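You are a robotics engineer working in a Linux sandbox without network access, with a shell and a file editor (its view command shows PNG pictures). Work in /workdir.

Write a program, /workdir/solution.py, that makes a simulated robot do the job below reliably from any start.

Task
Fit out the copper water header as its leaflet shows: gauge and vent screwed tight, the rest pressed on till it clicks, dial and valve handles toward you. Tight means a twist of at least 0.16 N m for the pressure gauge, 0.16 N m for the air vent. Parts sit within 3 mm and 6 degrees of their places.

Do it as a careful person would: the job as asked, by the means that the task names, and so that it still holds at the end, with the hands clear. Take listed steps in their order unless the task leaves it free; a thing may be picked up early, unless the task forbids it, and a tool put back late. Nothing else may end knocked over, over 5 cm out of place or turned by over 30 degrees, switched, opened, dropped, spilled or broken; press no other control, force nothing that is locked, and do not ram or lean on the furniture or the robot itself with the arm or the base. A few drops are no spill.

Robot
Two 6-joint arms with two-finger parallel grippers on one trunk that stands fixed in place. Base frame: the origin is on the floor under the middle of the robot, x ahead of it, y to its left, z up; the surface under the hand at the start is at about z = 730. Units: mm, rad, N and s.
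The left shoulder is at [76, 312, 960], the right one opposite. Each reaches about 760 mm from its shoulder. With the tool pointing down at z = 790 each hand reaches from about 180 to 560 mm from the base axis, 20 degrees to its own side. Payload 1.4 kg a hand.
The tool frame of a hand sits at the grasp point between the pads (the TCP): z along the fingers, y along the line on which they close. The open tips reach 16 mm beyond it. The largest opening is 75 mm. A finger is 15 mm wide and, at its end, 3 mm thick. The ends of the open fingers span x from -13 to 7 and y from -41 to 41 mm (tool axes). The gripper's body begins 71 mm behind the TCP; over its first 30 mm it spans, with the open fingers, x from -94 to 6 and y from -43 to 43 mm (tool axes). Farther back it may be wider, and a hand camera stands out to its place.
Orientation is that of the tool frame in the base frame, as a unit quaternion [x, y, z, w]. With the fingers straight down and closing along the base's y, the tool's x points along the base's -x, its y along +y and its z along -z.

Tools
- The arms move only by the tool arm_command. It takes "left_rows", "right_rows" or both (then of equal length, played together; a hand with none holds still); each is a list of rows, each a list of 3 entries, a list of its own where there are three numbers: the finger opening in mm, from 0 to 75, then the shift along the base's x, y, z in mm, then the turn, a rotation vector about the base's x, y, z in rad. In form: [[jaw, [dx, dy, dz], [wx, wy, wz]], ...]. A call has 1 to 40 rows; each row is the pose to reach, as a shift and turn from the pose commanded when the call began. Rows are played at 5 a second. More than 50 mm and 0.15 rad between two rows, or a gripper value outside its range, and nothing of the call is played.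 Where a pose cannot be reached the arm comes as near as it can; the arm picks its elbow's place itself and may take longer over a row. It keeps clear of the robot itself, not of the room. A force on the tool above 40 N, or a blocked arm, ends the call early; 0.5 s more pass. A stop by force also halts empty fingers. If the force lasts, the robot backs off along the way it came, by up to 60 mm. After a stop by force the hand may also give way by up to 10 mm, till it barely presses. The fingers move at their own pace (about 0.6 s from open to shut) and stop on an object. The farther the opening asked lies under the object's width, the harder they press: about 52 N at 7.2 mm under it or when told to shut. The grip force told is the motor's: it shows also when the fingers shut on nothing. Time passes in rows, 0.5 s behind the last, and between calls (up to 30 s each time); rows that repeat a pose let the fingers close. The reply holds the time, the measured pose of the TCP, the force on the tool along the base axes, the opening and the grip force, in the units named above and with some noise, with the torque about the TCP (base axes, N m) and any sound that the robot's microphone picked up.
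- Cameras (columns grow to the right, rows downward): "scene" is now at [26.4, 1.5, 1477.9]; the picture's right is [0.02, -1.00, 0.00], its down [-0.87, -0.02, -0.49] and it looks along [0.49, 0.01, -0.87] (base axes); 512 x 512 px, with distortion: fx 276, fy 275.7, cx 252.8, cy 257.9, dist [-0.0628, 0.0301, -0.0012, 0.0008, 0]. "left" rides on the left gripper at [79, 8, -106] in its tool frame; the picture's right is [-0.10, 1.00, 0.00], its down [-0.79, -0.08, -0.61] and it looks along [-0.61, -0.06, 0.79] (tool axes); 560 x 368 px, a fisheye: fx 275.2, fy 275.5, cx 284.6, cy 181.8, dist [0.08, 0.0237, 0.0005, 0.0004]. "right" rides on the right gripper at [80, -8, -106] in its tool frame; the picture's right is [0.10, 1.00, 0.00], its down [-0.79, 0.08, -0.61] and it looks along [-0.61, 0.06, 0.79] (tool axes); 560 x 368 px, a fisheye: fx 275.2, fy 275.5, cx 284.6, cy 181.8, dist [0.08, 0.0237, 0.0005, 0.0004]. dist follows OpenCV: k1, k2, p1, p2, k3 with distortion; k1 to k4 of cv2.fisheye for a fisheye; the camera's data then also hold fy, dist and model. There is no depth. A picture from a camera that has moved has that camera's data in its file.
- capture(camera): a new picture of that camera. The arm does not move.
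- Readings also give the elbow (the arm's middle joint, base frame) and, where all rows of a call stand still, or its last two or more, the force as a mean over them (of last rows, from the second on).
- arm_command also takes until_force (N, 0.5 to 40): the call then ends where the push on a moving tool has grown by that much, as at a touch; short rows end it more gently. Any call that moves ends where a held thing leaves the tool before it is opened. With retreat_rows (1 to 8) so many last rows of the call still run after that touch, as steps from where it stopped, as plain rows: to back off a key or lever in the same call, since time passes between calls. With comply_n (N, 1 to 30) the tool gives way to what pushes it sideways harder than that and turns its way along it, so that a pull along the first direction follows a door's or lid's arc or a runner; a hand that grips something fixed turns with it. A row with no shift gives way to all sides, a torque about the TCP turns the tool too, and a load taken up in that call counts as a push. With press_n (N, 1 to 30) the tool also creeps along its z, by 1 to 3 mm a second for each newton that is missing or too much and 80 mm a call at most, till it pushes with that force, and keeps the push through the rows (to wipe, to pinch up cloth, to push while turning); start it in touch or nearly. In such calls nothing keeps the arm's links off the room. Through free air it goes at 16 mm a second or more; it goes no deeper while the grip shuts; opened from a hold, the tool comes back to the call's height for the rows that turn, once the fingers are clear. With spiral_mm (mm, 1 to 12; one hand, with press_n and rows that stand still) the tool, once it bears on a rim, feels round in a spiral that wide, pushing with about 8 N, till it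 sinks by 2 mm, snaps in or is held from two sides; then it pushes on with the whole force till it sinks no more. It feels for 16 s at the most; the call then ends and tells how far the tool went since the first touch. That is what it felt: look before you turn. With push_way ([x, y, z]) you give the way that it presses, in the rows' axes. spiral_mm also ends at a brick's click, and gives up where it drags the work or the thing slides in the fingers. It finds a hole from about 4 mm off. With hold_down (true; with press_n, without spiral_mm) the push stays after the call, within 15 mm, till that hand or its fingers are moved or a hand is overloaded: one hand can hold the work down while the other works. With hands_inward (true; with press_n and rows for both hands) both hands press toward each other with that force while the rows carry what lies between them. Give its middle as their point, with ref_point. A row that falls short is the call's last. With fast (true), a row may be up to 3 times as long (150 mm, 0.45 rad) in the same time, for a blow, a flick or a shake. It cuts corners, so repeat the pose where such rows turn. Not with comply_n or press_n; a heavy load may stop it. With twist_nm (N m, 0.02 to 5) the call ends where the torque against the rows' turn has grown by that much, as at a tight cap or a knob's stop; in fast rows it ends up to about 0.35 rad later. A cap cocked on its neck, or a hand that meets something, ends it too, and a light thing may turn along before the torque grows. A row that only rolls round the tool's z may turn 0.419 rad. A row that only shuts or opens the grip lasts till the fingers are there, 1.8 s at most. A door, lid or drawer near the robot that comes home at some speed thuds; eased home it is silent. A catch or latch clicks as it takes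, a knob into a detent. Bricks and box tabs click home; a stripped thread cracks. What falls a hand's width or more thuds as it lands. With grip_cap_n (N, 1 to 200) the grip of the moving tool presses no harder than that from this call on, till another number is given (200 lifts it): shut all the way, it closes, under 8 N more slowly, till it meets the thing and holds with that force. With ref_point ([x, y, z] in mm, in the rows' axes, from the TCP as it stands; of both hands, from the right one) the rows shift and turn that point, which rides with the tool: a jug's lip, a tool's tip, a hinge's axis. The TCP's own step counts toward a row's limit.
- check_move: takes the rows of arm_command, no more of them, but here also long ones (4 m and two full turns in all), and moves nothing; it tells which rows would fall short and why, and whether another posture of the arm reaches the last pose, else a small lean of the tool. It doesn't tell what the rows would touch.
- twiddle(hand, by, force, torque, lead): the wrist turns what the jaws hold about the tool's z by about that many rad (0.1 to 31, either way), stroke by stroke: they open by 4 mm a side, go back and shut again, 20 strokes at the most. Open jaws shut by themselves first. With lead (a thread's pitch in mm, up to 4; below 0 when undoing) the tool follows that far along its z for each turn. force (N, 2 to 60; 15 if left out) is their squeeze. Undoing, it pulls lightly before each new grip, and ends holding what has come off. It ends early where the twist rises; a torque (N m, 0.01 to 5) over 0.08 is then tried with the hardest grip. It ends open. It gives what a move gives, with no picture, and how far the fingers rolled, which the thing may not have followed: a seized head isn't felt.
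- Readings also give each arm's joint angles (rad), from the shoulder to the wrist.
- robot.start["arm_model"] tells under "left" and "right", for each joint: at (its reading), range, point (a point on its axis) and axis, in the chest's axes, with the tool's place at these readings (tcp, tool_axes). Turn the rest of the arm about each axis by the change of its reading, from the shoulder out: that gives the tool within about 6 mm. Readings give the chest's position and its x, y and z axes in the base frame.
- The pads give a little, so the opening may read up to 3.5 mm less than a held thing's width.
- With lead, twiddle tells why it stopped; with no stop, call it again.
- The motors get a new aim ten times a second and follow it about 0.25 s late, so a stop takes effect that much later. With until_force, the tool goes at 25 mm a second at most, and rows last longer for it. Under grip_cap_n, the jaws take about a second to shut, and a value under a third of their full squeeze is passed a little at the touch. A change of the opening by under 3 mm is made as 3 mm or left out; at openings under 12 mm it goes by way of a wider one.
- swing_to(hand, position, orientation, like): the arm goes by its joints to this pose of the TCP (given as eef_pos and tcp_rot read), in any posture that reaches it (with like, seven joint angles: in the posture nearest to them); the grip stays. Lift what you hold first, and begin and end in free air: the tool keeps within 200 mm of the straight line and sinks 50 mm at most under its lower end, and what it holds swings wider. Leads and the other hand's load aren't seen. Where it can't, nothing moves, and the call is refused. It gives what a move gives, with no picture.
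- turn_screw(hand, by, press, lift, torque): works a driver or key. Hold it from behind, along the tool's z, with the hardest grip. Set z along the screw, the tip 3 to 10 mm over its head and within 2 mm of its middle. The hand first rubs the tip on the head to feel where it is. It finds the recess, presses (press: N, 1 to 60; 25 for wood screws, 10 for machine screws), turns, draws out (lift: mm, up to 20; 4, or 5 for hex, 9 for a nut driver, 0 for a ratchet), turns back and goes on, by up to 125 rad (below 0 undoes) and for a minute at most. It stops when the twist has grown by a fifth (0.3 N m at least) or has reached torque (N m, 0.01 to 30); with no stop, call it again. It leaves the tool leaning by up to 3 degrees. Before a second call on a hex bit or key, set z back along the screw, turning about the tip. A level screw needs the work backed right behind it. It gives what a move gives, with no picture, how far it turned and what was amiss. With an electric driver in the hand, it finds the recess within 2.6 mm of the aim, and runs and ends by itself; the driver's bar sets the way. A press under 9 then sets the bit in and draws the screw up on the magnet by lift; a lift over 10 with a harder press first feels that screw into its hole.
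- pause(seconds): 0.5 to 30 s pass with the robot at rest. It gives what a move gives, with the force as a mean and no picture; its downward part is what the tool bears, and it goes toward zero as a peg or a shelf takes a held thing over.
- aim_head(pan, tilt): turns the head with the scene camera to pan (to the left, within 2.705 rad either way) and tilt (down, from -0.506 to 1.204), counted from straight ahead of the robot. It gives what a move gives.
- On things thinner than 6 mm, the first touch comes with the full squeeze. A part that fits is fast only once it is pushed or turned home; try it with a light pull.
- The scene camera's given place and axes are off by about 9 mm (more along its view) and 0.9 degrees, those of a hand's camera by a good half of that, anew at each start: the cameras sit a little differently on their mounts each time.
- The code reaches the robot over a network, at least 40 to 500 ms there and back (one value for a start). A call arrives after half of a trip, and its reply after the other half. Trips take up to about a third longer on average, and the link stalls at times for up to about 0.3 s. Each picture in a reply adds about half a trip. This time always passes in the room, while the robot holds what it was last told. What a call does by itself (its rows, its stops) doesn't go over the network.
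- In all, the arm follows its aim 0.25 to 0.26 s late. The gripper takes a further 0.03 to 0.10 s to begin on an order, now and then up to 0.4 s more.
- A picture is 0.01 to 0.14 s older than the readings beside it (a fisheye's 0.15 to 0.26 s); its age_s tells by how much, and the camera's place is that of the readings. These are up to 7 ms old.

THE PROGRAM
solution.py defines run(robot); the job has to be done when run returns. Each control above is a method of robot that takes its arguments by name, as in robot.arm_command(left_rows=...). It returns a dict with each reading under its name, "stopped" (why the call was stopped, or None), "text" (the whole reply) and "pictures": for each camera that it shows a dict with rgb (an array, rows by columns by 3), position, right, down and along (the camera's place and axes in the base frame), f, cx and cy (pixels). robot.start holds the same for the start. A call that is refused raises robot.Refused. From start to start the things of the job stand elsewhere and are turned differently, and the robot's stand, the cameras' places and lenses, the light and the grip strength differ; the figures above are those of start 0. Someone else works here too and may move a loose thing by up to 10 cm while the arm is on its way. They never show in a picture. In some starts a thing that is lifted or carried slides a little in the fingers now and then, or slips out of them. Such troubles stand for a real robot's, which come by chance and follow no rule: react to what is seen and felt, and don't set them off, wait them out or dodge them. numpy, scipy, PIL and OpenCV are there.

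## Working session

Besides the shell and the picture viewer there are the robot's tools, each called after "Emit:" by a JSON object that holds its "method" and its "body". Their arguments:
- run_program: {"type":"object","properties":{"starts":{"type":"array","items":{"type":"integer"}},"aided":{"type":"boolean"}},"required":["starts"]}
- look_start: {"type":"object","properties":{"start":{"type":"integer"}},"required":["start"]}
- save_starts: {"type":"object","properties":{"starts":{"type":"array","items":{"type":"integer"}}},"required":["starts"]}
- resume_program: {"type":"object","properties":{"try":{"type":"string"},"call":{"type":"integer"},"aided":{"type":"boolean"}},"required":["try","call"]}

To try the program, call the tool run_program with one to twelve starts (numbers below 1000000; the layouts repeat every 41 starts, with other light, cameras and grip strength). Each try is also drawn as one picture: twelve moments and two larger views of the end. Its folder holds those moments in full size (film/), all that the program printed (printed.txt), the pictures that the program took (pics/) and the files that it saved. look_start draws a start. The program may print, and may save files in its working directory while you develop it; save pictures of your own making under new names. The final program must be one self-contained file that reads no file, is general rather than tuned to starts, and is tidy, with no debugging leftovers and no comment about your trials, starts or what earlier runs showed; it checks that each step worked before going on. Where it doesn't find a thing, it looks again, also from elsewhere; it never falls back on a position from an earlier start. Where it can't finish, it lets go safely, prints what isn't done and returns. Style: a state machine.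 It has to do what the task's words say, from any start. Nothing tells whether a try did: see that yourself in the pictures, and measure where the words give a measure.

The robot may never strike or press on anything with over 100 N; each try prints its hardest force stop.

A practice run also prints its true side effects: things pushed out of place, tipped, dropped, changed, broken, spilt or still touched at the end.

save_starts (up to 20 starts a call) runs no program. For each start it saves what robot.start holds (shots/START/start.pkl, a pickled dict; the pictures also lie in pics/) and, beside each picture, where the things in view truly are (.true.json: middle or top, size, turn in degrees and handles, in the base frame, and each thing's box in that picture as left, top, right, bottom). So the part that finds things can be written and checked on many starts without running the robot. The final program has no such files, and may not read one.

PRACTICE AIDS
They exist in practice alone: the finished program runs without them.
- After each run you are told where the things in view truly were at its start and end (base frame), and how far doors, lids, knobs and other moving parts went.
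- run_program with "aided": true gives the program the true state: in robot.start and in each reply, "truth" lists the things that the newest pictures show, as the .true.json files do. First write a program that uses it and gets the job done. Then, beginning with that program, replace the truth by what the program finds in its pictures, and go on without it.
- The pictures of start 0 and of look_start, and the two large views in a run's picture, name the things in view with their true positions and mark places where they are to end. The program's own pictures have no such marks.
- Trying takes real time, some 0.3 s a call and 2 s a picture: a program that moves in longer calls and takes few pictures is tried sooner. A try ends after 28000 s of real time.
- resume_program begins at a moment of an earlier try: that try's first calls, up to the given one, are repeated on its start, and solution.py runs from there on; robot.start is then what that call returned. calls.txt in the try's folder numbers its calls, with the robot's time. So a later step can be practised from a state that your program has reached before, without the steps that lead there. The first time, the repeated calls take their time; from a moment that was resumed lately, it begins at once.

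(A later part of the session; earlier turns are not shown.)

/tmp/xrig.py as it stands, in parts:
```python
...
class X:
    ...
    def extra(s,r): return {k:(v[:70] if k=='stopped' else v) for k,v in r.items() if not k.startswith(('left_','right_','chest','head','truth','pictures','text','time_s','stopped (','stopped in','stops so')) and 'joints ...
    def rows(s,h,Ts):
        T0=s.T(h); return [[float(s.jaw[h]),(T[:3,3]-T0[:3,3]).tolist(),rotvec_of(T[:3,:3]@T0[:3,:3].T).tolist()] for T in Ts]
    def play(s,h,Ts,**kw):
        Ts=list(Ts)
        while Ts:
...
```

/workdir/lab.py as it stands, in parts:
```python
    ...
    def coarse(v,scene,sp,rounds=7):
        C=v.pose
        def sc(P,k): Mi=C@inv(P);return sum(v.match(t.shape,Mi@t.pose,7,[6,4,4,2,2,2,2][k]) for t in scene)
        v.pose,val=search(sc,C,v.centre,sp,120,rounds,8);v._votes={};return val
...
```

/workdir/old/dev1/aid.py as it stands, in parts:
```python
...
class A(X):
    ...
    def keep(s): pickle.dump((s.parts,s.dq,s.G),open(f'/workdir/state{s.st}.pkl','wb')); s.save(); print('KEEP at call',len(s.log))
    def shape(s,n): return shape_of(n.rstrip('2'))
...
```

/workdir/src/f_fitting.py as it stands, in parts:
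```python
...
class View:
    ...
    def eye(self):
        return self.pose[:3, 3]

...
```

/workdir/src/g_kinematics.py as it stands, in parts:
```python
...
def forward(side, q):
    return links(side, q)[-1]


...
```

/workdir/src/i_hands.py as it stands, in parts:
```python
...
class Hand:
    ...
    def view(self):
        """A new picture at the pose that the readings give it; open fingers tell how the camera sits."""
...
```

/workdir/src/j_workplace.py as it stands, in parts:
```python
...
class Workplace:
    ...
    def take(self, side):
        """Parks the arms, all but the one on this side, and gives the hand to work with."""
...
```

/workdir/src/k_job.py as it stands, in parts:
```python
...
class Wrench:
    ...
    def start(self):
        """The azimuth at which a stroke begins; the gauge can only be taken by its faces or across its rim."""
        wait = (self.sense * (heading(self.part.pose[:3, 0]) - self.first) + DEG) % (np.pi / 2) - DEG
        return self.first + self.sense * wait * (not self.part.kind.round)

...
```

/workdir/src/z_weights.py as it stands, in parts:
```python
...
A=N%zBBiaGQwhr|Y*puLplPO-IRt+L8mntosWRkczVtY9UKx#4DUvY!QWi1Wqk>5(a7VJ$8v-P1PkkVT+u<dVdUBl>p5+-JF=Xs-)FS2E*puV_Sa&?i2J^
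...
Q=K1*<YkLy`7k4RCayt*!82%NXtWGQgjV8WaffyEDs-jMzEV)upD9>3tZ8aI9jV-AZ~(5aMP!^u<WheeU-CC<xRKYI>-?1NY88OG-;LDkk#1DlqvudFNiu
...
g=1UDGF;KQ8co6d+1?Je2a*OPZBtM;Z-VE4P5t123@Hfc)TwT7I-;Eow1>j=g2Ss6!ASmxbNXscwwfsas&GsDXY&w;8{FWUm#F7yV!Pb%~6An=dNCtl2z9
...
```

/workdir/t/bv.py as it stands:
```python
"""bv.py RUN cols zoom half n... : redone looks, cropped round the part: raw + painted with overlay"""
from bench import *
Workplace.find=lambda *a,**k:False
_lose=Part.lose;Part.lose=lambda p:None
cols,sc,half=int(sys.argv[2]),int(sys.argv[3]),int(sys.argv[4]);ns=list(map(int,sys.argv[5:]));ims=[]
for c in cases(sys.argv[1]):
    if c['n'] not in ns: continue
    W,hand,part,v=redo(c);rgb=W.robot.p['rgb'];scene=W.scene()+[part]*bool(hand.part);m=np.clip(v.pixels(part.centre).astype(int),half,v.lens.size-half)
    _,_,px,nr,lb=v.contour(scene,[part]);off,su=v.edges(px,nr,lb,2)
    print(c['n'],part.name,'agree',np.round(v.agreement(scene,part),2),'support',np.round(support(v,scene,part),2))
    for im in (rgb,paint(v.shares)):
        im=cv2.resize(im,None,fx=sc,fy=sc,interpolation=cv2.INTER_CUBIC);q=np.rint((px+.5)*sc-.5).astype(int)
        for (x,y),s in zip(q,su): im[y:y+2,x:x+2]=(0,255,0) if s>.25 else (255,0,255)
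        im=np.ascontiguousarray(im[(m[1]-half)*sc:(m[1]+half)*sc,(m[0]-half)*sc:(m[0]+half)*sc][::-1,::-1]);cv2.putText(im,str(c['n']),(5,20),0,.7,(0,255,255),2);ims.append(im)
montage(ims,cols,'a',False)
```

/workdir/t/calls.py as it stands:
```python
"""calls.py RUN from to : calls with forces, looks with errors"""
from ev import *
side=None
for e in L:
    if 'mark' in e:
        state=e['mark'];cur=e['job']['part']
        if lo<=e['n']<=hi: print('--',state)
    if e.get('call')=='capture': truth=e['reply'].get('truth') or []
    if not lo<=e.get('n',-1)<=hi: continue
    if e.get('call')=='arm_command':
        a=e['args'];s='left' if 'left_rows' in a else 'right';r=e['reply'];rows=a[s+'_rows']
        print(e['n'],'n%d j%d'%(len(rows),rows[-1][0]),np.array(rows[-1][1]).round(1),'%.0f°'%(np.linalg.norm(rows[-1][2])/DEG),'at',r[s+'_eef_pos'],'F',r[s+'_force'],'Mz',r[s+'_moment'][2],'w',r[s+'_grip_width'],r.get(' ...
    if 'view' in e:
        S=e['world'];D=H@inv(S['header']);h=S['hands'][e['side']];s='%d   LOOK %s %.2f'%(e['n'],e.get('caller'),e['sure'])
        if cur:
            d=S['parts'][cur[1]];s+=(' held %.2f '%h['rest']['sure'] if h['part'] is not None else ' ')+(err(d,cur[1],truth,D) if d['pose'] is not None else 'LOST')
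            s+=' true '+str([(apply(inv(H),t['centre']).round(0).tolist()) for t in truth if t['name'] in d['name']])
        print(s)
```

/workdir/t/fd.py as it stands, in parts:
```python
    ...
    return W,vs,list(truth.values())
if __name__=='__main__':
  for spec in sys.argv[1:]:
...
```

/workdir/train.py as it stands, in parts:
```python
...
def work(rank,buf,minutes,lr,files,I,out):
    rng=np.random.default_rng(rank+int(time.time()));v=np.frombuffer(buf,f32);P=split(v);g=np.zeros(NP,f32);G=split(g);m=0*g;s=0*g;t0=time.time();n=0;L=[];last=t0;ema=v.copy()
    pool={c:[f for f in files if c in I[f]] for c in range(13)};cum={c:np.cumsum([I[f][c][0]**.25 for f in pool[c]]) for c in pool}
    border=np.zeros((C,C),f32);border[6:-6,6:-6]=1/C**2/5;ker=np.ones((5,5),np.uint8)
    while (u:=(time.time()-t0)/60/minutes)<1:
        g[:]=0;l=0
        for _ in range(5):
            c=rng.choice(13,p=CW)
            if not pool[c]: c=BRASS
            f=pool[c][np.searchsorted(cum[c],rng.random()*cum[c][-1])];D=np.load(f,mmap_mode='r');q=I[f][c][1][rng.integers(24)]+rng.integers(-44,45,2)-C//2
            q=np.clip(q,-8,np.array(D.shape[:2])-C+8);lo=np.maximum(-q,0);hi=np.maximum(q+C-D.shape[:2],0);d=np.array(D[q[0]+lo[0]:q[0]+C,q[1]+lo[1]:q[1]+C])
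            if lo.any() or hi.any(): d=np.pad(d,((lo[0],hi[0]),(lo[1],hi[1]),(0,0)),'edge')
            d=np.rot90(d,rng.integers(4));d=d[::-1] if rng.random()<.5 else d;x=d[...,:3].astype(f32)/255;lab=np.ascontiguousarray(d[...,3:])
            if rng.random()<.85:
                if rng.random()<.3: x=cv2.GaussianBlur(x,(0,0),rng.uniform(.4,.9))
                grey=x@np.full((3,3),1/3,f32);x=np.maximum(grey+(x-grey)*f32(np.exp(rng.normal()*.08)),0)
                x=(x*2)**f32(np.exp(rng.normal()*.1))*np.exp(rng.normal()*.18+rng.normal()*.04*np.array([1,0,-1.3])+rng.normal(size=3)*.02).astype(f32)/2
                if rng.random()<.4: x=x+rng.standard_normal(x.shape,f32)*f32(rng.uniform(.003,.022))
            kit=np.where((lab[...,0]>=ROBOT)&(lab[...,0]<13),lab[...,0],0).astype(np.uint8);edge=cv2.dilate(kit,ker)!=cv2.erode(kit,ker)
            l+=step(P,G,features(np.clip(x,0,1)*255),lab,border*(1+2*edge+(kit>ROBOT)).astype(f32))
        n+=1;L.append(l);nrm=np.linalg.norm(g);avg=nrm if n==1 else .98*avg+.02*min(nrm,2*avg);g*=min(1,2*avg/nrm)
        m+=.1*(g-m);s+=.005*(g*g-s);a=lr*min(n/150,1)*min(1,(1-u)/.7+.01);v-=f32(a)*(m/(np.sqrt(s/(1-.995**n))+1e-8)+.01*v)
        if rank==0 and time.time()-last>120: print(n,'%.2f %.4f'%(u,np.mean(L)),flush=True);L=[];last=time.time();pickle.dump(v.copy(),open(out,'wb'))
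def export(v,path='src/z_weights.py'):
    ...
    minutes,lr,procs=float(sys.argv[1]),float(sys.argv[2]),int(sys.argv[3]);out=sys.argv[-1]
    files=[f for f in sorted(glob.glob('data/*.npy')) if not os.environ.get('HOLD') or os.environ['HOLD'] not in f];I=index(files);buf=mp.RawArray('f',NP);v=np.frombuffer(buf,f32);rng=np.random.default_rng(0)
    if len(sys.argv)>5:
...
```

```bash
cd /workdir && ./py t/calls.py 045_start154 490 512 | cut -c1-200; ./py t/calls.py 045_start161 706 722 | cut -c1-200;  ./py t/bv.py 045_start154 2 2 130 497 500
```

```text
490 n4 j39 [  8.    2.6 -28.5] 1° at [458.6, -22.8, 762.3] F [-1.5, -1.3, 1.3] Mz 0.0 w 38.8  
491   LOOK follow 0.63 [1.   0.   0.36] tilt 89.9/90.0 yaw 1.1 foot -7 true [[133.0, 97.0, 11.0]]
492 n3 j39 [  6.8  -2.2 -16.2] 0° at [464.8, -25.4, 745.2] F [-1.3, -1.4, 1.7] Mz 0.01 w 38.8  
493 n2 j39 [0.8 0.5 1.3] 0° at [467.5, -23.4, 746.8] F [-1.9, -1.1, 1.6] Mz 0.01 w 38.8  
494 n2 j39 [-1.8 -1.5 -0.1] 0° at [466.1, -24.5, 746.0] F [1.2, 0.9, 1.1] Mz 0.01 w 38.8  
495 n2 j0 [0. 0. 0.] 0° at [465.7, -25.3, 745.8] F [-0.6, 0.1, 0.6] Mz 0.0 w 24.8  
496 n5 j0 [ 0.  -0.2 30. ] 0° at [463.9, -26.4, 773.0] F [0.2, 0.3, -3.2] Mz -0.05 w 24.8  
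497   LOOK pick 0.67 held 0.58 [-0.13 -0.44 -0.36] tilt 89.1/90.0 yaw 0.8 foot 19 true [[132.0, 95.0, 38.0]]
-- CARRY
498 n40 j0 [-197.6 -126.4  149.1] 114° at [267.3, -151.9, 924.6] F [-0.1, 0.7, 0.8] Mz -0.02 w 24.8  
499 n9 j0 [ -22.5  -70.7 -100.8] 22° at [247.3, -224.8, 823.4] F [0.8, -0.4, -0.1] Mz -0.05 w 24.8  
500   LOOK watch_load 0.90 held 0.85 [-0.45  8.14 -0.88] tilt 13.2/3.0 yaw 6.8 foot 27 true [[-119.0, -100.0, 60.0]]
-- RECOVER
501 n2 j0 [ 3.5 -1.3  2.1] 1° at [250.6, -226.3, 825.2] F [0.8, -0.5, -2.2] Mz 0.0 w 24.8  
502   LOOK recover 0.89 held 0.85 [-0.99  8.79 -1.31] tilt 12.7/3.0 yaw 7.7 foot 28 true [[-115.0, -103.0, 62.0]]
-- CARRY
503 n7 j0 [-8.7  1.   2.7] 19° at [241.2, -224.4, 828.1] F [-0.8, -0.9, -1.2] Mz -0.01 w 24.8  
504   LOOK watch_load 0.79 held 0.86 [-2.38  7.83 -2.65] tilt 0.1/15.0 yaw 8.4 foot 27 true [[-123.0, -107.0, 63.0]]
-- PUT_DOWN
505 n4 j0 [  0.6  -0.8 -23.1] 1° at [240.9, -224.5, 805.5] F [0.8, -0.7, -0.1] Mz 0.01 w 24.8  
506 n2 j0 [-0.   0.  -6.4] 0° at [241.7, -225.2, 799.1] F [-1.3, 0.4, 1.3] Mz -0.01 w 24.8  
507 n2 j0 [-0.   0.  -2.3] 0° at [241.5, -223.5, 798.7] F [-2.2, -0.4, 2.0] Mz -0.01 w 24.8  
508 n2 j0 [ 0.3 -1.2 -2.3] 0° at [241.1, -223.3, 798.6] F [0.0, 0.8, 4.2] Mz -0.01 w 24.8  
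509 n2 j38 [0. 0. 0.] 0° at [241.0, -224.2, 796.5] F [0.3, 1.0, 0.4] Mz -0.03 w 38.8  
510 n5 j38 [  4.1 -13.8  43.1] 0° at [246.1, -238.7, 838.1] F [0.0, 0.9, -1.1] Mz -0.05 w 38.8  
511   LOOK let_go 0.37 [-0.83  0.32  0.  ] tilt 0.0/0.0 yaw 0.9 foot 0 true [[-121.0, -113.0, 32.0]]
-- CHOOSE
-- PICK
512 n18 j39 [-10.1  -1.9   2.5] 85° at [234.8, -240.3, 840.1] F [1.7, 0.6, -0.5] Mz -0.01 w 38.8  
706   LOOK follow 0.81 [-0.1   0.48 -0.26] tilt 88.8/90.0 yaw 2.5 foot -7 true [[-120.0, 178.0, 11.0]]
707 n3 j39 [ -0.4   4.7 -15.3] 0° at [374.6, 21.9, 741.3] F [0.6, -0.6, 0.7] Mz -0.01 w 39.1  
708 n2 j0 [-0.  0.  0.] 0° at [374.7, 22.0, 741.2] F [-2.2, -1.7, 1.8] Mz 0.04 w 25.0  
709 n5 j0 [-0.  -0.2 30. ] 0° at [372.6, 20.5, 768.1] F [0.3, 0.5, -2.2] Mz 0.02 w 25.0  
710   LOOK pick 0.85 held 0.67 [-0.84 -0.41  0.64] tilt 88.4/89.0 yaw 2.9 foot 17 true [[-122.0, 177.0, 36.0]]
-- CARRY
711 n40 j0 [  27.1 -217.5   59.6] 148° at [401.9, -196.8, 827.9] F [-2.3, 1.7, 1.1] Mz 0.04 w 24.8  
712 n6 j0 [17.1 -9.  -4.3] 16° at [419.0, -205.0, 822.6] F [-1.0, 1.4, 0.1] Mz 0.0 w 24.8  
713   LOOK watch_load 0.78 held 0.94 [-0.56  6.01 -0.24] tilt 12.6/1.0 yaw 6.9 foot 26 true [[-105.0, -75.0, 58.0]]
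-- RECOVER
714 n2 j0 [ 2.2  1.  -0.8] 1° at [420.5, -204.1, 822.5] F [-1.3, -1.7, -1.9] Mz 0.01 w 24.8  
715   LOOK recover 0.79 held 0.91 [-0.56  6.28  0.17] tilt 11.7/1.0 yaw 8.9 foot 25 true [[-103.0, -77.0, 57.0]]
-- CARRY
716 n6 j0 [-10.3  -1.    2. ] 13° at [410.5, -206.0, 824.3] F [2.0, 0.0, -1.6] Mz -0.01 w 24.8  
717   LOOK watch_load 0.69 held 0.88 [-0.07  5.72 -1.26] tilt 0.6/12.0 yaw 8.3 foot 26 true [[-111.0, -84.0, 61.0]]
-- PUT_DOWN
718 n4 j0 [  1.4   0.6 -22.5] 1° at [411.3, -204.5, 803.4] F [-0.5, -0.2, -0.1] Mz -0.03 w 24.8  
719 n2 j0 [-0.  -0.  -7.5] 0° at [411.7, -205.2, 797.0] F [-0.6, 0.1, 0.9] Mz -0.02 w 24.8  
720 n2 j0 [ 0.  -0.  -2.3] 0° at [412.1, -204.4, 795.9] F [-2.4, 0.9, 3.9] Mz -0.03 w 24.8  
721 n2 j38 [ 0. -0. -0.] 0° at [412.3, -204.4, 795.4] F [-0.8, 0.6, 1.1] Mz 0.02 w 38.7  
722 n5 j38 [ -1.  -14.4  43.1] 0° at [410.0, -217.9, 836.9] F [-0.1, 0.2, -1.1] Mz -0.01 w 38.7  
497 blue valve agree [  0.71 772.16] support [  0.58 123.  ]
500 blue valve agree [  0.72 754.96] support [  0.53 121.  ]
```

View /workdir/v/a.png

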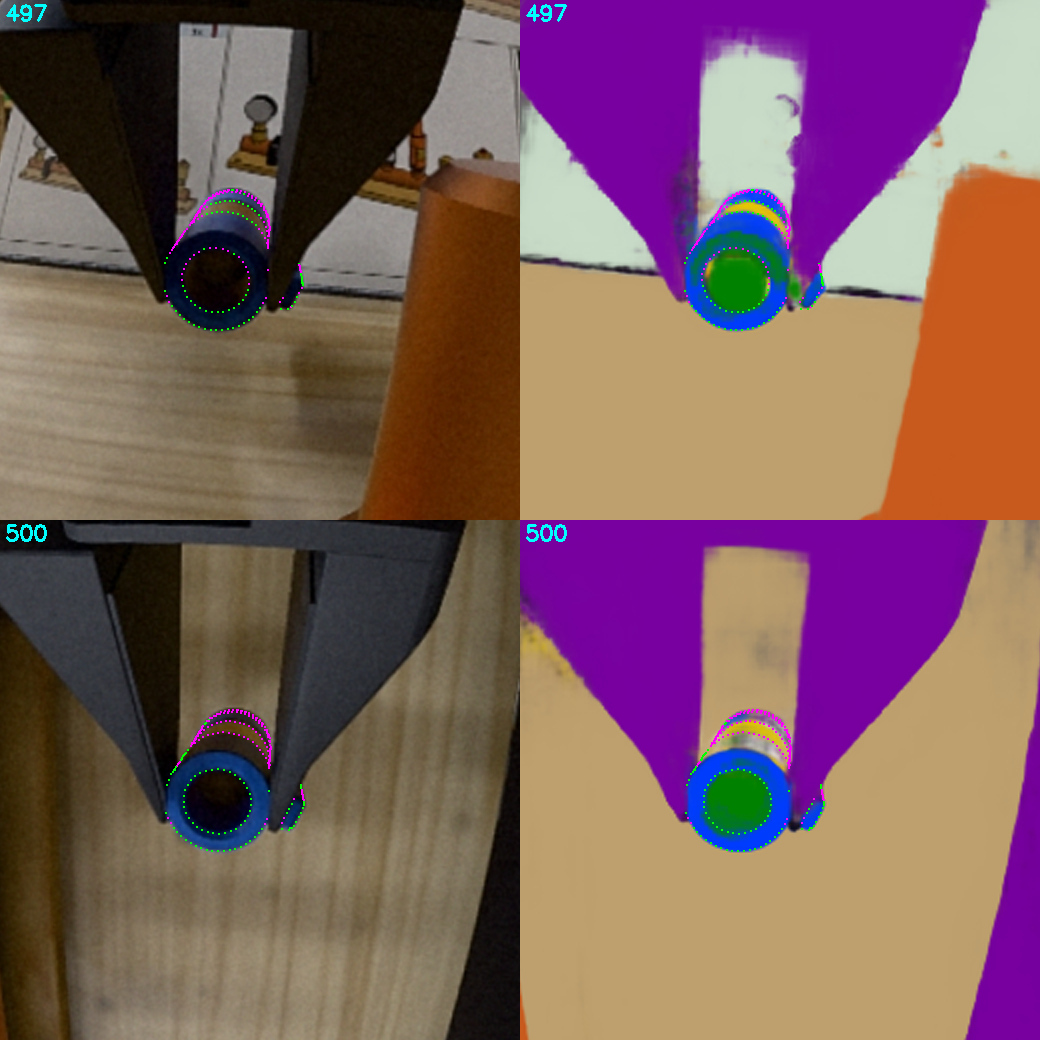

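```bash
cd /workdir && which gcc cc g++ clang as ld tcc rustc go 2>/dev/null; lscpu | egrep 'Model name|Flags|MHz|L1d|L2|L3|Thread' | cut -c1-1800; cat train4.txt | tail -8; cat train3.txt | tail -5; cat lab2d.txt | grep -v skip; free -m; ./py -c "import cv2;print(cv2.__version__, hasattr(cv2,'dnn'))"
```

```text
17929 0.73 0.3015
18689 0.77 0.3002
19474 0.80 0.2970
20431 0.83 0.2919
21244 0.87 0.2826
21971 0.90 0.2820
22458 0.93 0.2724
22942 0.97 0.2773
29048 0.92 0.3332
29706 0.94 0.3295
30390 0.95 0.3272
31028 0.97 0.3219
31685 0.99 0.3168
               total        used        free      shared  buff/cache   available
Mem:            3984         758        1899          13        1585        3226
Swap:              0           0           0
4.12.0 Truebash: lscpu: command not found
```

```bash
cd /workdir && cat > amx.py <<'E'
"""A U-Net's forward and backward pass as machine code (bf16 tiles); only for training."""
import numpy as np,ctypes,mmap,struct
f32=np.float32;u16=np.uint16
LAYERS=[(3,12,32),(3,32,32),(1,128,64),(3,64,64),(1,256,64),(3,64,64),(1,256,64),(3,64,64),(3,64,64),(1,64,256),(3,64,64),(3,64,64),(1,64,256),(3,64,64),(1,64,128),(3,32,32),(3,32,64),(1,64,44)]
NP=sum(n*n*a*b+b for n,a,b in LAYERS)
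def split(v):
    out=[];o=0
    for n,a,b in LAYERS: k=n*n*a*b;out.append((v[o:o+k].reshape(n*n,a,b),v[o+k:o+k+b]));o+=k+b
    return out
def bf(x): return ((np.ascontiguousarray(x,f32).view(np.uint32)+0x8000)>>16).astype(u16)
def unbf(x): return (x.astype(np.uint32)<<16).view(f32)
KEEP=[]
def buf(n,dt):
    a=np.zeros(n*np.dtype(dt).itemsize+64,np.uint8);KEEP.append(a);o=-a.ctypes.data%64;return a[o:o+n*np.dtype(dt).itemsize].view(dt)
def const(x,dt): a=buf(np.size(x),dt);a[:]=np.ravel(x);return a
ad=lambda a:a.ctypes.data
AX,CX,DX,SI,DI,R8,R9,R10,R11,BX,BP,R12,R13,R14,R15=0,1,2,6,7,8,9,10,11,3,5,12,13,14,15
class Asm:
    def __init__(s):
        s.b=bytearray(b'\x53\x55\x41\x54\x41\x55\x41\x56\x41\x57');cfg=buf(64,np.uint8);cfg[0]=1;cfg[16:32].view(u16)[:]=64;cfg[48:56]=16
        s.mov(AX,ad(cfg));s.vex(0,2,0x49,0,0,(AX,0))
    def done(s):
        s.b+=b'\xc5\xf8\x77\x41\x5f\x41\x5e\x41\x5d\x41\x5c\x5d\x5b\xc3';m=mmap.mmap(-1,len(s.b),prot=7);m.write(s.b);KEEP.append(m)
        return ctypes.CFUNCTYPE(None)(ctypes.addressof(ctypes.c_char.from_buffer(m)))
    def mov(s,r,v): s.b+=bytes([0x48|r>>3,0xb8|r&7])+struct.pack('<q',int(v))
    def add(s,r,v): s.b+=bytes([0x48|r>>3,0x81,0xc0|r&7])+struct.pack('<i',int(v))
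    def loop(s,r,n): s.mov(r,n);return r,len(s.b)
    def end(s,l): s.add(l[0],-1);s.b+=b'\x0f\x85'+struct.pack('<i',l[1]-len(s.b)-6)
    def rm(s,reg,m):
        if isinstance(m,int): return m>>4&1,m>>3&1,bytes([0xc0|(reg&7)<<3|m&7])
        base,disp,idx=(*m,4)[:3];return idx>>3,base>>3,bytes([0x84|(reg&7)<<3,(idx&7)<<3|base&7])+struct.pack('<i',int(disp))
    def vex(s,pp,mp,op,reg,v,m,W=0):
        X,B,t=s.rm(reg,m);s.b+=bytes([0xc4,(~(reg>>3<<2|X<<1|B)&7)<<5|mp,W<<7|(~v&15)<<3|pp,op])+t
    def ev(s,pp,mp,op,reg,v,m,W=0,k=0,imm=None,L=2,bc=0):
        X,B,t=s.rm(reg,m);s.b+=bytes([0x62,(~((reg>>3&1)<<3|X<<2|B<<1|reg>>4)&15)<<4|mp,W<<7|(~v&15)<<3|4|pp,(k>0)<<7|L<<5|bc<<4|(~v>>4&1)<<3|k,op])+t
        if imm is not None: s.b.append(imm)
    def movzx(s,r,m): X,B,t=s.rm(r,m);s.b+=bytes([0x48|r>>3<<2|X<<1|B,0x0f,0xb7])+t
    def ld(s,z,m): s.ev(0,1,0x10,z,0,m)
    def st(s,m,z,L=2): s.ev(0,1,0x11,z,0,m,L=L)
    def ldbf(s,z,m): s.ev(1,2,0x33,z,0,m);s.ev(1,1,0x72,6,z,z,imm=16)
    def ps(s,op,a,b,c,bc=0): s.ev(0,1,dict(add=0x58,mul=0x59,sub=0x5c,min=0x5d,max=0x5f)[op],a,b,c,bc=bc)
    def ldc(s,z,x,dt): s.mov(AX,ad(const(x,dt)));s.ld(z,(AX,0))
    def tld(s,t,m): s.vex(3,2,0x4b,t,0,m)
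    def tst(s,m,t): s.vex(2,2,0x4b,t,0,m)
    def tz(s,t): s.vex(3,2,0x49,t,0,0)
    def dp(s,c,a,b): s.vex(2,2,0x5c,c,b,a)
    def four(s,a0,a1,b0,b1): s.tld(4,a0);s.tld(6,b0);s.dp(0,4,6);s.tld(7,b1);s.dp(1,4,7);s.tld(5,a1);s.dp(2,5,6);s.dp(3,5,7)
class Ten:
    def __init__(s,n,C):
        s.n,s.C,s.M=n,C,-(-n*(n+1)//32)*32;m=n+34;a=buf((s.M+2*m)*C,u16).reshape(-1,C);s.a=a[m:m+s.M];s.p=ad(s.a);s.img=s.a[:n*(n+1)].reshape(n,n+1,C)[:,:n]
SCR=buf(1024,f32)
def offs(n,w): return [0] if n==1 else [i*(w+1)+j for i in(-1,0,1) for j in(-1,0,1)]
def conv(s,x,y,n,wp,bias=None,res=None,gate=None,relu=False):
    m=np.zeros(x.M,np.uint32);m[:x.n*(x.n+1)].reshape(x.n,-1)[:,:-1]=0xffffffff
    s.mov(SI,x.p);s.mov(DI,y.p);s.mov(DX,wp);s.mov(R8,2*x.C);s.mov(R9,64);s.mov(R10,0);s.mov(R11,ad(SCR));s.mov(BX,bias or 0);s.mov(BP,res.p if res else 0);s.mov(R12,gate.p if gate else ad(const(m,np.uint32)));s.ev(1,1,0xef,31,31,31)
    l=s.loop(CX,x.M//32);w=0
    for co in range(0,y.C,32):
        for t in range(4): s.tld(t,(BX,4*co+64*(t&1),R10)) if bias else s.tz(t)
        for o in offs(n,x.n):
            for ci in range(0,x.C,32): d=2*(o*x.C+ci);s.four((SI,d,R8),(SI,d+32*x.C,R8),(DX,w,R9),(DX,w+1024,R9));w+=2048
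        for t in range(4): s.tst((R11,1024*t,R9),t)
        for r in range(32):
            a,b,c=(r%8*3+i for i in range(3));o=r//16*2048+r%16*64;d=2*(r*y.C+co);k=1+r%7
            s.ld(a,(R11,o));s.ld(b,(R11,o+1024))
            if res: s.ldbf(c,(BP,d));s.ps('add',a,a,c);s.ldbf(c,(BP,d+32));s.ps('add',b,b,c)
            if gate: s.ld(c,(R12,d));s.ev(1,2,0x26,k,c,c,W=1)
            else: s.vex(1,1,0x90,k,0,(R12,4*r),W=1)
            s.ev(3,2,0x72,a,b,a,k=k)
            if relu: s.ev(1,1,0xee,a,a,31)
            s.st((DI,d),a)
    s.add(SI,64*x.C);s.add(DI,64*y.C);s.add(BP,64*y.C);s.add(R12,64*y.C if gate else 128);s.end(l)
def shuffle(s,fine,coarse,down):
    s.mov(SI,fine.p);s.mov(DI,coarse.p);C=2*fine.C;row=(fine.n+1)*C;l=s.loop(DX,coarse.n);l2=s.loop(CX,coarse.n)
    for i in range(2):
        for o in range(0,2*C,64): a,b=(SI,i*row+o),(DI,2*C*i+o);a,b=(a,b) if down else (b,a);s.ld(0,a);s.st(b,0)
    s.add(SI,2*C);s.add(DI,4*C);s.end(l2);s.add(SI,C+row);s.add(DI,4*C);s.end(l)
BA,BB=buf(1<<20,np.uint32),buf(1<<20,np.uint32);ONES=const(np.full(32,0x3f80),u16)
def wgrad(s,x,d,n,g,gb):
    """g: tiles [co/32][tap][ci/32][4], rows co and columns ci; gb: tiles [co/16]"""
    H=x.M//2;z=np.arange(16);O=offs(n,x.n);mg=-O[0];CH=16*max(2,3072//(x.C+d.C)*2)
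    s.ldc(28,np.stack([z,z+32],1),u16);s.ldc(29,np.stack([z+16,z+48],1),u16);s.ldc(30,np.stack([z[:8],z[:8]+16],1),np.uint32);s.ldc(31,np.stack([z[8:],z[8:]+16],1),np.uint32)
    for m0 in range(0,H,CH):
        cnt=min(CH,H-m0);plane=(cnt+2*mg)*128
        s.mov(SI,x.p+(m0-mg)*2*x.C);s.mov(DI,ad(BB));l=s.loop(CX,cnt+2*mg)
        for c in range(0,x.C,32):
            s.ld(0,(SI,2*c));s.ld(1,0);s.ld(2,(SI,2*c+2*H*x.C));s.ev(1,2,0x7d,0,28,2,W=1);s.ev(1,2,0x7d,1,29,2,W=1);s.st((DI,c//32*plane),0);s.st((DI,c//32*plane+plane//2),1)
        s.add(SI,2*x.C);s.add(DI,64);s.end(l)
        for co in range(0,d.C,32):
            s.mov(SI,d.p+2*(m0*d.C+co));s.mov(DI,ad(BA));l=s.loop(CX,cnt//16)
            for half in range(2):
                R=list(range(16));free=16
                for r in range(16): s.ld(r,(SI,2*r*d.C));s.ev(1,2,0x7d,r,28+half,(SI,2*(r+H)*d.C),W=1)
                for _ in range(4):
                    N=[]
                    for i in range(8): a,b=R[i],R[i+8];s.ld(free,a);s.ev(1,2,0x7e,a,30,b);s.ev(1,2,0x7e,free,31,b);N+=[a,free];free=b
                    R=N
                for r in range(16): s.st((DI,half*1024+64*r),R[r])
            s.add(SI,32*d.C);s.add(DI,2048);s.end(l);s.mov(R9,64);s.mov(R10,0)
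            s.mov(DX,gb+co//16*1024);s.mov(AX,ad(ONES));s.tld(0,(DX,0,R9));s.tld(1,(DX,1024,R9));s.tld(6,(AX,0,R10));s.mov(SI,ad(BA));l=s.loop(CX,cnt//16)
            s.tld(4,(SI,0,R9));s.dp(0,4,6);s.tld(5,(SI,1024,R9));s.dp(1,5,6);s.add(SI,2048);s.end(l);s.tst((DX,0,R9),0);s.tst((DX,1024,R9),1)
            for k,o in enumerate(O):
                for c in range(x.C//32):
                    s.mov(DX,g+((co//32*len(O)+k)*(x.C//32)+c)*4096)
                    for t in range(4): s.tld(t,(DX,1024*t,R9))
                    s.mov(SI,ad(BA));s.mov(DI,ad(BB)+c*plane+(mg+o)*64);l=s.loop(CX,cnt//16)
                    s.four((SI,0,R9),(SI,1024,R9),(DI,0,R9),(DI,plane//2,R9));s.add(SI,2048);s.add(DI,1024);s.end(l)
                    for t in range(4): s.tst((DX,1024*t,R9),t)
def softmax_loss(s,y,d,sets,wts,out,table):
    """per sub-pixel: sets = two offsets into the table, wts = two weights; out = the two sets' probabilities"""
    z=np.arange(16)
    for i in range(4): s.ldc(28+i,z^(1<<i),np.uint32)
    for r,v in zip(range(27,20,-1),(-40,40,1.442695,.0096181,.0555041,.2402265,.6931472)): s.ldc(r,np.full(16,v),f32)
    s.ldc(20,np.ones(16),f32);s.ldc(19,z<11,f32)
    s.mov(SI,y.p);s.mov(DI,d.p);s.mov(R8,ad(sets));s.mov(R9,ad(wts));s.mov(R10,ad(out));s.mov(R11,ad(table));l=s.loop(CX,y.M*4)
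    s.ldbf(0,(SI,0));s.ps('max',0,0,27);s.ps('min',0,0,26);s.ps('mul',0,0,25);s.ev(1,3,0x08,1,0,0,imm=8);s.ps('sub',0,0,1);s.ld(2,24)
    for c in(23,22,21,20): s.ev(1,2,0xa8,2,0,c)
    s.ev(1,2,0x2c,0,2,1);s.ps('mul',0,0,19);s.movzx(AX,(R8,0));s.movzx(DX,(R8,2));s.ps('mul',1,0,(R11,0,AX));s.ps('mul',2,0,(R11,0,DX))
    for j in range(3):
        for i in range(4): s.ev(1,2,0x16,6+j,28+i,3+j if i else j);s.ps('add',3+j,3+j if i else j,6+j)
        s.ev(1,2,0x4c,9+j,0,3+j);s.ps('mul',j,j,9+j)
    for j in(1,2): s.ps('mul',3+j,3+j,9);s.ev(2,1,0x11,3+j,0,(R10,4*j-4),L=0);s.ps('sub',j,0,j);s.ps('mul',j,j,(R9,4*j-4),bc=1)
    s.ps('add',1,1,2);s.ev(2,2,0x72,1,0,1);s.st((DI,0),1,L=1)
    s.add(SI,32);s.add(DI,32);s.add(R8,4);s.add(R9,8);s.add(R10,8);s.end(l)
class Net:
    def __init__(N,size,SET):
        assert ctypes.CDLL(None).syscall(158,0x1023,18)==0
        I=split(np.arange(NP));up=lambda c:-(-c//32)*32;wi=[];bi=[];P=[]
        for i,(W,b) in enumerate(I):
            F=np.full((len(W),up(W.shape[1]),up(W.shape[2])),NP);B=np.full(F.shape[2],NP);k=np.arange(len(b));k=k//11*16+k%11 if i==len(I)-1 else k;F[:,:W.shape[1],k]=W;B[k]=b;P.append((F,B))
        def pack(F): t,a,b=F.shape;return F.reshape(t,a//32,16,2,b//32,2,16).transpose(4,0,1,5,2,6,3).ravel()
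        def gpack(F): t,a,b=F.shape;return F.reshape(t,a//32,2,16,b//32,2,16).transpose(4,0,1,5,2,6,3).ravel()
        gi=[]
        for F,B in P:
            wi+=[pack(F),pack(F[::-1].transpose(0,2,1))];bi.append(B);G=np.full((len(B),16),NP);G[:,0]=B;gi+=[gpack(F),G.ravel()]
        wo,bo,go=(np.cumsum([0]+[len(a) for a in l]) for l in(wi,bi,gi));N.wi,N.bi,gi=map(np.concatenate,(wi,bi,gi));N.wi=N.wi.astype(np.int32)
        N.gi=np.zeros(NP+1,np.int32);N.gi[gi]=np.arange(len(gi));N.gi=N.gi[:NP];N.w,N.b,N.g=buf(len(N.wi),u16),buf(len(N.bi),f32),buf(len(gi),f32)
        s=Asm();x=N.x=Ten(size//2,32);skips=[];ops=[];N.ins=[]
        for i,(n,a,b) in enumerate(LAYERS):
            res=None
            if a>x.C: y=Ten(x.n//2,a);shuffle(s,x,y,True);ops.append(('down',x,y));skips.append(y);x=y
            if b>=128: res=skips.pop()
            y=Ten(x.n,up(b));conv(s,x,y,n,ad(N.w)+2*wo[2*i],ad(N.b)+4*bo[i],res,None,i<len(I)-1);ops.append(('conv',x,y,i,n,res));N.ins.append(x);x=y
            if res: y=Ten(x.n*2,b//4);shuffle(s,y,x,False);ops.append(('up',x,y));x=y
        N.y=x;pool={};used={};D={};extra={}
        def grad(t,own=False):
            k=(t.n,t.C);used[k]=used.get(k,0)+1;k=k+(id(t) if own else used[k]%2,)
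            if k not in pool: pool[k]=Ten(t.n,t.C)
            D[t]=pool[k];return pool[k]
        M=x.M;sets,wts,N.out=buf(M*8,u16),buf(M*8,f32),buf(M*8,f32);n=x.n;N.sets,N.wts,N.prob=(a[:n*(n+1)*8].reshape(n,n+1,2,2,2)[:,:n].transpose(0,2,1,3,4) for a in(sets,wts,N.out))
        tab=np.zeros((len(SET),16));tab[:,:11]=SET;softmax_loss(s,x,grad(x),sets,wts,N.out,const(tab,f32));N.forward=s.done();s=Asm()
        for op in ops[::-1]:
            x,y=op[1:3]
            if op[0]=='down': shuffle(s,grad(x),D[y],False)
            elif op[0]=='up': shuffle(s,D[y],grad(x,True),True)
            else:
                i,n,res=op[3:];wgrad(s,x,D[y],n,ad(N.g)+4*go[2*i],ad(N.g)+4*go[2*i+1])
                if res: extra[res]=D[y]
                if i: conv(s,D[y],grad(x),n,ad(N.w)+2*wo[2*i+1],None,extra.get(x),x)
        N.backward=s.done()
    def load(N,v): v=np.append(v,f32(0));np.take(bf(v),N.wi,out=N.w,mode='clip');N.b[:]=v[N.bi];N.g[:]=0
    def gradient(N): return np.take(N.g,N.gi,mode='clip')
    def put(N,x): n=N.x.n;N.x.img[...,:12]=x.reshape(n,2,n,2,3).transpose(0,2,1,3,4).reshape(n,n,12)
    def logits(N): n=N.y.n;return unbf(N.y.img).reshape(n,n,2,2,16).transpose(0,2,1,3,4).reshape(2*n,2*n,16)[...,:11]
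def reference(v,x,keep=None):
    def s2d(x): h,w,c=x.shape;return x.reshape(h//2,2,w//2,2,c).swapaxes(1,2).reshape(h//2,w//2,4*c)
    def d2s(x): h,w,c=x.shape;return x.reshape(h,w,2,2,c//4).swapaxes(1,2).reshape(2*h,2*w,c//4)
    skips=[]
    for i,((n,a,b),(W,B)) in enumerate(zip(LAYERS,split(v))):
        if a>x.shape[2]: x=s2d(x);skips.append(x)
        h,w=x.shape[:2];p=np.pad(x,((n//2,),(n//2,),(0,)));col=np.concatenate([p[k//n:k//n+h,k%n:k%n+w] for k in range(n*n)],2).reshape(h*w,-1)
        if keep is not None: keep(i,col)
        x=(col@W.reshape(-1,b)+B).reshape(h,w,b)
        if i==len(LAYERS)-1: return d2s(x)
        x=d2s(np.maximum(x+skips.pop(),0)) if b>=128 else np.maximum(x,0)
def init(rng):
    v=np.zeros(NP,f32)
    for i,(W,b) in enumerate(split(v)): W[:]=rng.normal(size=W.shape)*np.sqrt((.5 if W.shape[2]>=128 or i==len(LAYERS)-1 else 2)/W.shape[0]/W.shape[1]);b[:]=.02
    return v
if __name__=='__main__':
    import time
    rng=np.random.default_rng(0);v=init(rng);SET=np.vstack([np.eye(11),rng.random((5,11))<.5]);C=192;N=Net(C,SET);N.load(v);print(NP)
    x=unbf(bf(rng.normal(size=(C,C,3))));l=rng.integers(16,size=(C,C,2));w=rng.random((C,C,2)).astype(f32)*(rng.random((C,C,1))<.01)
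    N.put(bf(x));N.sets[:]=(l*64).reshape(N.sets.shape);N.wts[:]=w.reshape(N.wts.shape);N.forward();z=reference(v,x);print(np.abs(N.logits()-z).max(),z.std())
    def loss(v):
        z=reference(v,x.astype(float));p=np.exp(z);p/=p.sum(-1,keepdims=True);return -(w*np.log((p[:,:,None]*SET[l]).sum(-1))).sum()
    print(loss(v),-(N.wts*np.log(N.prob)).sum());N.backward();g=N.gradient()
    for i in range(len(LAYERS)):
        r=[]
        for j in(0,1): d=np.zeros(NP);split(d)[i][j][:]=split(g)[i][j];d/=np.linalg.norm(d);r.append((loss(v+1e-4*d)-loss(v-1e-4*d))/2e-4/(g@d))
        print(i,np.round(r,3),end='; ')
    for f in(N.forward,N.backward,lambda:N.load(v),N.gradient):
        t=time.time()
        for _ in range(50): f()
        print('%.2f ms'%((time.time()-t)*20))
E
./py amx.py
```

```text
384588
0.03328204 1.0274094
923.9335212648382 923.9903
0 [0.993 1.008]; 1 [1.006 1.007]; 2 [0.989 0.988]; 3 [0.992 0.993]; 4 [0.972 0.969]; 5 [0.984 0.986]; 6 [0.978 0.98 ]; 7 [0.962 0.961]; 8 [0.98  0.992]; 9 [0.984 0.985]; 10 [0.998 1.001]; 11 [0.998 0.999]; 12 [1.002 1.003]; 13 [1.004 1.004]; 14 [1.004 1.003]; 15 [1.004 1.003]; 16 [1.001 1.001]; 17 [1. 1.]; 2.43 ms
3.96 ms
2.52 ms
0.68 ms
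```

```bash
cd /workdir && cat > train2.py <<'E'
"""train2.py MINUTES LR PROCS [init.pkl] out.pkl ; HOLD=a,b holds runs out"""
from amx import *
import cv2,glob,os,sys,time,pickle,multiprocessing as mp
cv2.setNumThreads(0)
OTHER,WOOD,PAPER,ROBOT,COPPER,BRASS,BLACK,RED,BLUE,WHITE,BORE=range(11)
SETS=[[i] for i in range(11)]+[[COPPER],[WHITE],[OTHER,WOOD],[OTHER,PAPER],list(range(11)),[OTHER,WOOD,PAPER],[OTHER,ROBOT],[OTHER,WOOD,PAPER,ROBOT],[OTHER,WOOD,PAPER,BRASS,RED,BLUE,WHITE,BLACK,BORE]]
SET=np.zeros((20,11),f32)
for i,s in enumerate(SETS): SET[i,s]=1
C=192;E=lambda k,d:float(os.environ.get(k,d))
CW=np.array([.07,.05,.05,.07,.10,.15,.16,.06,.06,.18,.05,.01,.005]);CW/=CW.sum()
FT=np.array([[.5,.5,.5,-7],[3,-3,0,-.5],[0,2,-2,-.5]],f32)
KIT=np.array([i if ROBOT<=i<13 else 0 for i in range(256)],np.uint8);KER=np.ones((5,5),np.uint8)
BORDER=np.zeros((C,C),f32);BORDER[5:-5,5:-5]=1/C**2;NOISE=np.random.default_rng(0).standard_normal((2*C,2*C,3),f32);NOISE[:C]=(NOISE[:C]+NOISE[:C,:,:1])*.7
def spots(m,rng):
    m=m[::3,::3];cnt=np.bincount(m.ravel(),minlength=13);return {c:(cnt[c]**.25,3*np.argwhere(m==c)[rng.integers(cnt[c],size=8)]) for c in range(13) if cnt[c]>1}
def cut(D,q):
    q=np.clip(q-C//2,-8,np.array(D.shape[:2])-C+8);lo=np.maximum(-q,0);hi=np.maximum(q+C-D.shape[:2],0)
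    return cv2.copyMakeBorder(D[q[0]+lo[0]:q[0]+C,q[1]+lo[1]:q[1]+C],lo[0],hi[0],lo[1],hi[1],cv2.BORDER_REPLICATE)
def field(rng,n): return cv2.resize(rng.standard_normal((n,n),f32),(C,C),interpolation=cv2.INTER_CUBIC)
GAINED=[[WHITE,12],[WHITE,12],[BLACK],[BRASS],[OTHER,13,14,17],[WOOD,13],[ROBOT],[COPPER,11,RED,BLUE],[PAPER]]
def augment(d,rng):
    r=rng.random(12);g=rng.normal(size=12)
    if r[0]<.25: d=cv2.transpose(d)
    if r[1]<.2: d=cv2.flip(d,0)
    if r[2]<.5: d=cv2.flip(d,1)
    ch=cv2.split(d);rgb=cv2.merge(ch[:3])
    if r[3]<.1: return rgb.astype(f32),ch[3:]
    lut=110*(np.arange(256)[:,None]/110)**np.exp(g[0]*.12)*np.exp(g[1]*.25+g[2]*.05*np.array([1,0,-1.3])+g[3:6]*.025)+g[6]*2
    x=cv2.LUT(rgb,lut.astype(f32)[None]);s=np.exp(g[7]*.11);x=cv2.transform(x,(s*np.eye(3)+(1-s)/3).astype(f32));gain=None
    if r[4]<.35:
        t=np.zeros(256,f32);t[GAINED[rng.integers(len(GAINED))]]=np.exp(g[8]*.25)-1;b=cv2.LUT(ch[4],t);gain=cv2.GaussianBlur(b+(cv2.LUT(ch[3],t)-b)*(ch[5]*f32(1/255)),(0,0),.7)+1
    if r[5]<.35:
        m=np.clip((field(rng,rng.integers(3,8))+f32(g[9]*.5))*f32(np.exp(rng.uniform(-.5,2.5))),0,1)*f32(-rng.uniform(.15,.65))+1;gain=m if gain is None else gain*m
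    if gain is not None: x=x*cv2.merge([gain]*3)
    if r[6]<.3: x=cv2.GaussianBlur(x,(0,0),rng.uniform(.4,.95))
    elif r[6]<.4: a=rng.uniform(.2,.7);x=cv2.addWeighted(x,1+a,cv2.GaussianBlur(x,(0,0),1),-a,0)
    if r[7]<.45: i,j=rng.integers(C,size=2);x=cv2.scaleAdd(NOISE[i:i+C,j:j+C],rng.uniform(.7,5),x)
    return np.clip(x,0,255),ch[3:]
def weights(lab): kit=cv2.LUT(lab[0],KIT);return BORDER*(1+2*(cv2.dilate(kit,KER)!=cv2.erode(kit,KER)).view(np.uint8)+(kit>ROBOT))
FR=np.arange(256)/255;ENT=(-FR*np.log(FR+1e-9)-(1-FR)*np.log(1-FR+1e-9)).astype(f32);T6=(np.arange(256)*64).astype(u16)
def feed(N,x,lab):
    n=C//2;x=bf(cv2.transform(cv2.log(x+f32(10)),FT)).reshape(n,2,n,6).view('V12')[...,0];t=N.x.img[...,:12].view('V12');t[...,0]=x[:,0];t[...,1]=x[:,1]
    w=weights(lab);a=w*(lab[2]*f32(1/255))
    for dst,src,dt in((N.sets,np.left_shift(cv2.merge(lab[:2]),6,dtype=u16),'u8'),(N.wts,cv2.merge([a,w-a]),'V16')):
        dst=dst.base_rows if hasattr(dst,'base_rows') else np.lib.stride_tricks.as_strided(dst,(n,2,n,4),dst.strides[:3]+dst.strides[4:]).view(dt)[...,0];src=src.reshape(n,2,n,4).view(dt)[...,0];dst[:,0]=src[:,0];dst[:,1]=src[:,1]
    N.forward();return w
def lossmap(N,w,lab): return -(N.wts*np.log(N.prob+1e-12)).sum(-1).reshape(C,C)-w*ENT[lab[2]]
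def valset(files,n=500):
    rng=np.random.default_rng(1);out=[]
    for f in rng.choice(files,n):
        D=np.load(f);S=spots(D[...,3],rng);cs=list(S);p=CW[cs]*[S[c][0] for c in cs];out.append(cut(D,S[rng.choice(cs,p=p/p.sum())][1][0]+rng.integers(-60,61,2)))
    return out
def report(maps,V):
    t=sum(np.bincount(np.minimum(d[...,3],13).ravel(),m.ravel(),14) for m,d in zip(maps,V))/len(V);return '%.4f ['%t.sum()+' '.join('%.0f'%(1e4*a) for a in t)+']'
def validate(N,v,V):
    N.load(v);return report((lossmap(N,feed(N,d[...,:3].astype(f32),l:=cv2.split(d)[3:]),l) for d in V),V)
def ortho(G):
    X=G.T if G.shape[0]>G.shape[1] else G;X=X/(np.linalg.norm(X)+1e-12);A=X@X.T;Q=I=np.eye(len(A),dtype=f32)
    for _ in range(5): P=3.4445*I+A@(2.0315*A-4.775*I);Q=P@Q;A=P@A@P
    X=Q@X;return X.T if G.shape[0]>G.shape[1] else X
def work(rank,shared,minutes,lr,files,held,out):
    rng=np.random.default_rng(rank+int(time.time()));v=np.frombuffer(shared,f32);N=Net(C,SET);P=split(v);m=np.zeros(NP,f32);u=0*m;U=split(u);S=[0*b for W,b in P];t0=last=time.time();n=0;L=[]
    def load(): D=np.load(files[rng.integers(len(files))]);return D,spots(D[...,3],rng)
    V=valset(held) if held and not rank else None;K=96;pool=[load() for _ in range(K)];A=np.array([[p[1].get(c,(0,))[0] for c in range(13)] for p in pool]);B=int(E('B',8));wd=E('WD',.03);t0=time.time()
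    while (x:=(time.time()-t0)/60/minutes)<1:
        N.load(v)
        for k in range(B):
            if k%4==0: i=rng.integers(K);pool[i]=load();A[i]=[pool[i][1].get(c,(0,))[0] for c in range(13)]
            c=np.searchsorted(np.cumsum(CW),rng.random()*.9999);c=c if A[:,c].any() else BRASS;cum=np.cumsum(A[:,c]);D,sp=pool[np.searchsorted(cum,rng.uniform(1e-6,cum[-1]))]
            im,lab=augment(cut(D,sp[c][1][rng.integers(8)]+rng.integers(-66,67,2)),rng);w=feed(N,im,lab);N.backward()
        if n%4==0: L.append(lossmap(N,w,lab).sum())
        g=N.gradient();nrm=np.linalg.norm(g)
        if not np.isfinite(nrm): continue
        n+=1;avg=nrm if n==1 else .98*avg+.02*min(nrm,2*avg);g*=min(1,2*avg/nrm)/avg;m*=.93;m+=g;np.multiply(m,f32(.93),out=u);u+=g;a=lr*min(n/100,1)*min(1,(1-x)/.8+.005)
        for (W,b),(uW,ub),s in zip(P,U,S):
            G=uW.reshape(-1,len(b));W*=f32(1-a*wd);W-=(ortho(G)*f32(a*.2*max(G.shape)**.5)).reshape(W.shape);s+=.01*(ub*ub-s);b-=f32(a*.4)*ub/(np.sqrt(s/(1-.99**n))+1e-10)
        if rank==0 and time.time()-last>max(60,minutes*3): print(n,'%.2f %.4f'%(x,np.mean(L)),validate(N,v,V) if V else '',flush=True);L=[];last=time.time();pickle.dump(v.copy(),open(out,'wb'))
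    if V: print(n,'end',validate(N,v,V),'rms',np.round([W.std() for W,b in P],2))
def lists():
    files=sorted(glob.glob('data/*.npy'));H=os.environ.get('HOLD','none').split(',');held=[f for f in files if any(h+'_' in f for h in H)];return sorted(set(files)-set(held)),held
if __name__=='__main__':
    minutes,lr,procs=float(sys.argv[1]),float(sys.argv[2]),int(sys.argv[3]);out=sys.argv[-1];files,held=lists();shared=mp.RawArray('f',NP);v=np.frombuffer(shared,f32)
    v[:]=pickle.load(open(sys.argv[4],'rb')) if len(sys.argv)>5 else init(np.random.default_rng(0));print(len(files),len(held),flush=True)
    ps=[mp.Process(target=work,args=(r,shared,minutes,lr,files,held,out)) for r in range(procs)]
    for p in ps: p.start()
    for p in ps: p.join()
    pickle.dump(v.copy(),open(out,'wb'))
E
grep -n "range(11)\|MATERIALS *=" src/*.py | head -3; grep -v skip lab2d.txt; HOLD=start143 ./py train2.py 2.5 0.003 1 /tmp/n1.pkl
```

```text
src/b_shapes.py:5:OTHER, WOOD, PAPER, ROBOT, COPPER, BRASS, BLACK, RED, BLUE, WHITE, BORE = range(11)
src/b_shapes.py:6:ORANGE, DIAL, MATERIALS = COPPER, WHITE, 11  # Look-alikes count as one material.
045_start143 257 of 546 bad 0 208s
045_start154 179 of 283 bad 0 144s
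4111 257
692 0.39 1.0647 0.3112 [432 420 225 331 212 231 275 179 44 323 124 0 0 316]
1284 0.81 0.4503 0.2010 [154 321 176 150 161 238 156 114 58 266 104 0 0 114]
1566 end 0.1852 [170 368 163 119 160 194 121 115 43 157 78 0 0 164] rms [0.14 0.1  0.13 0.08 0.09 0.08 0.09 0.08 0.08 0.09 0.08 0.08 0.08 0.08
 0.08 0.09 0.09 0.06]
```

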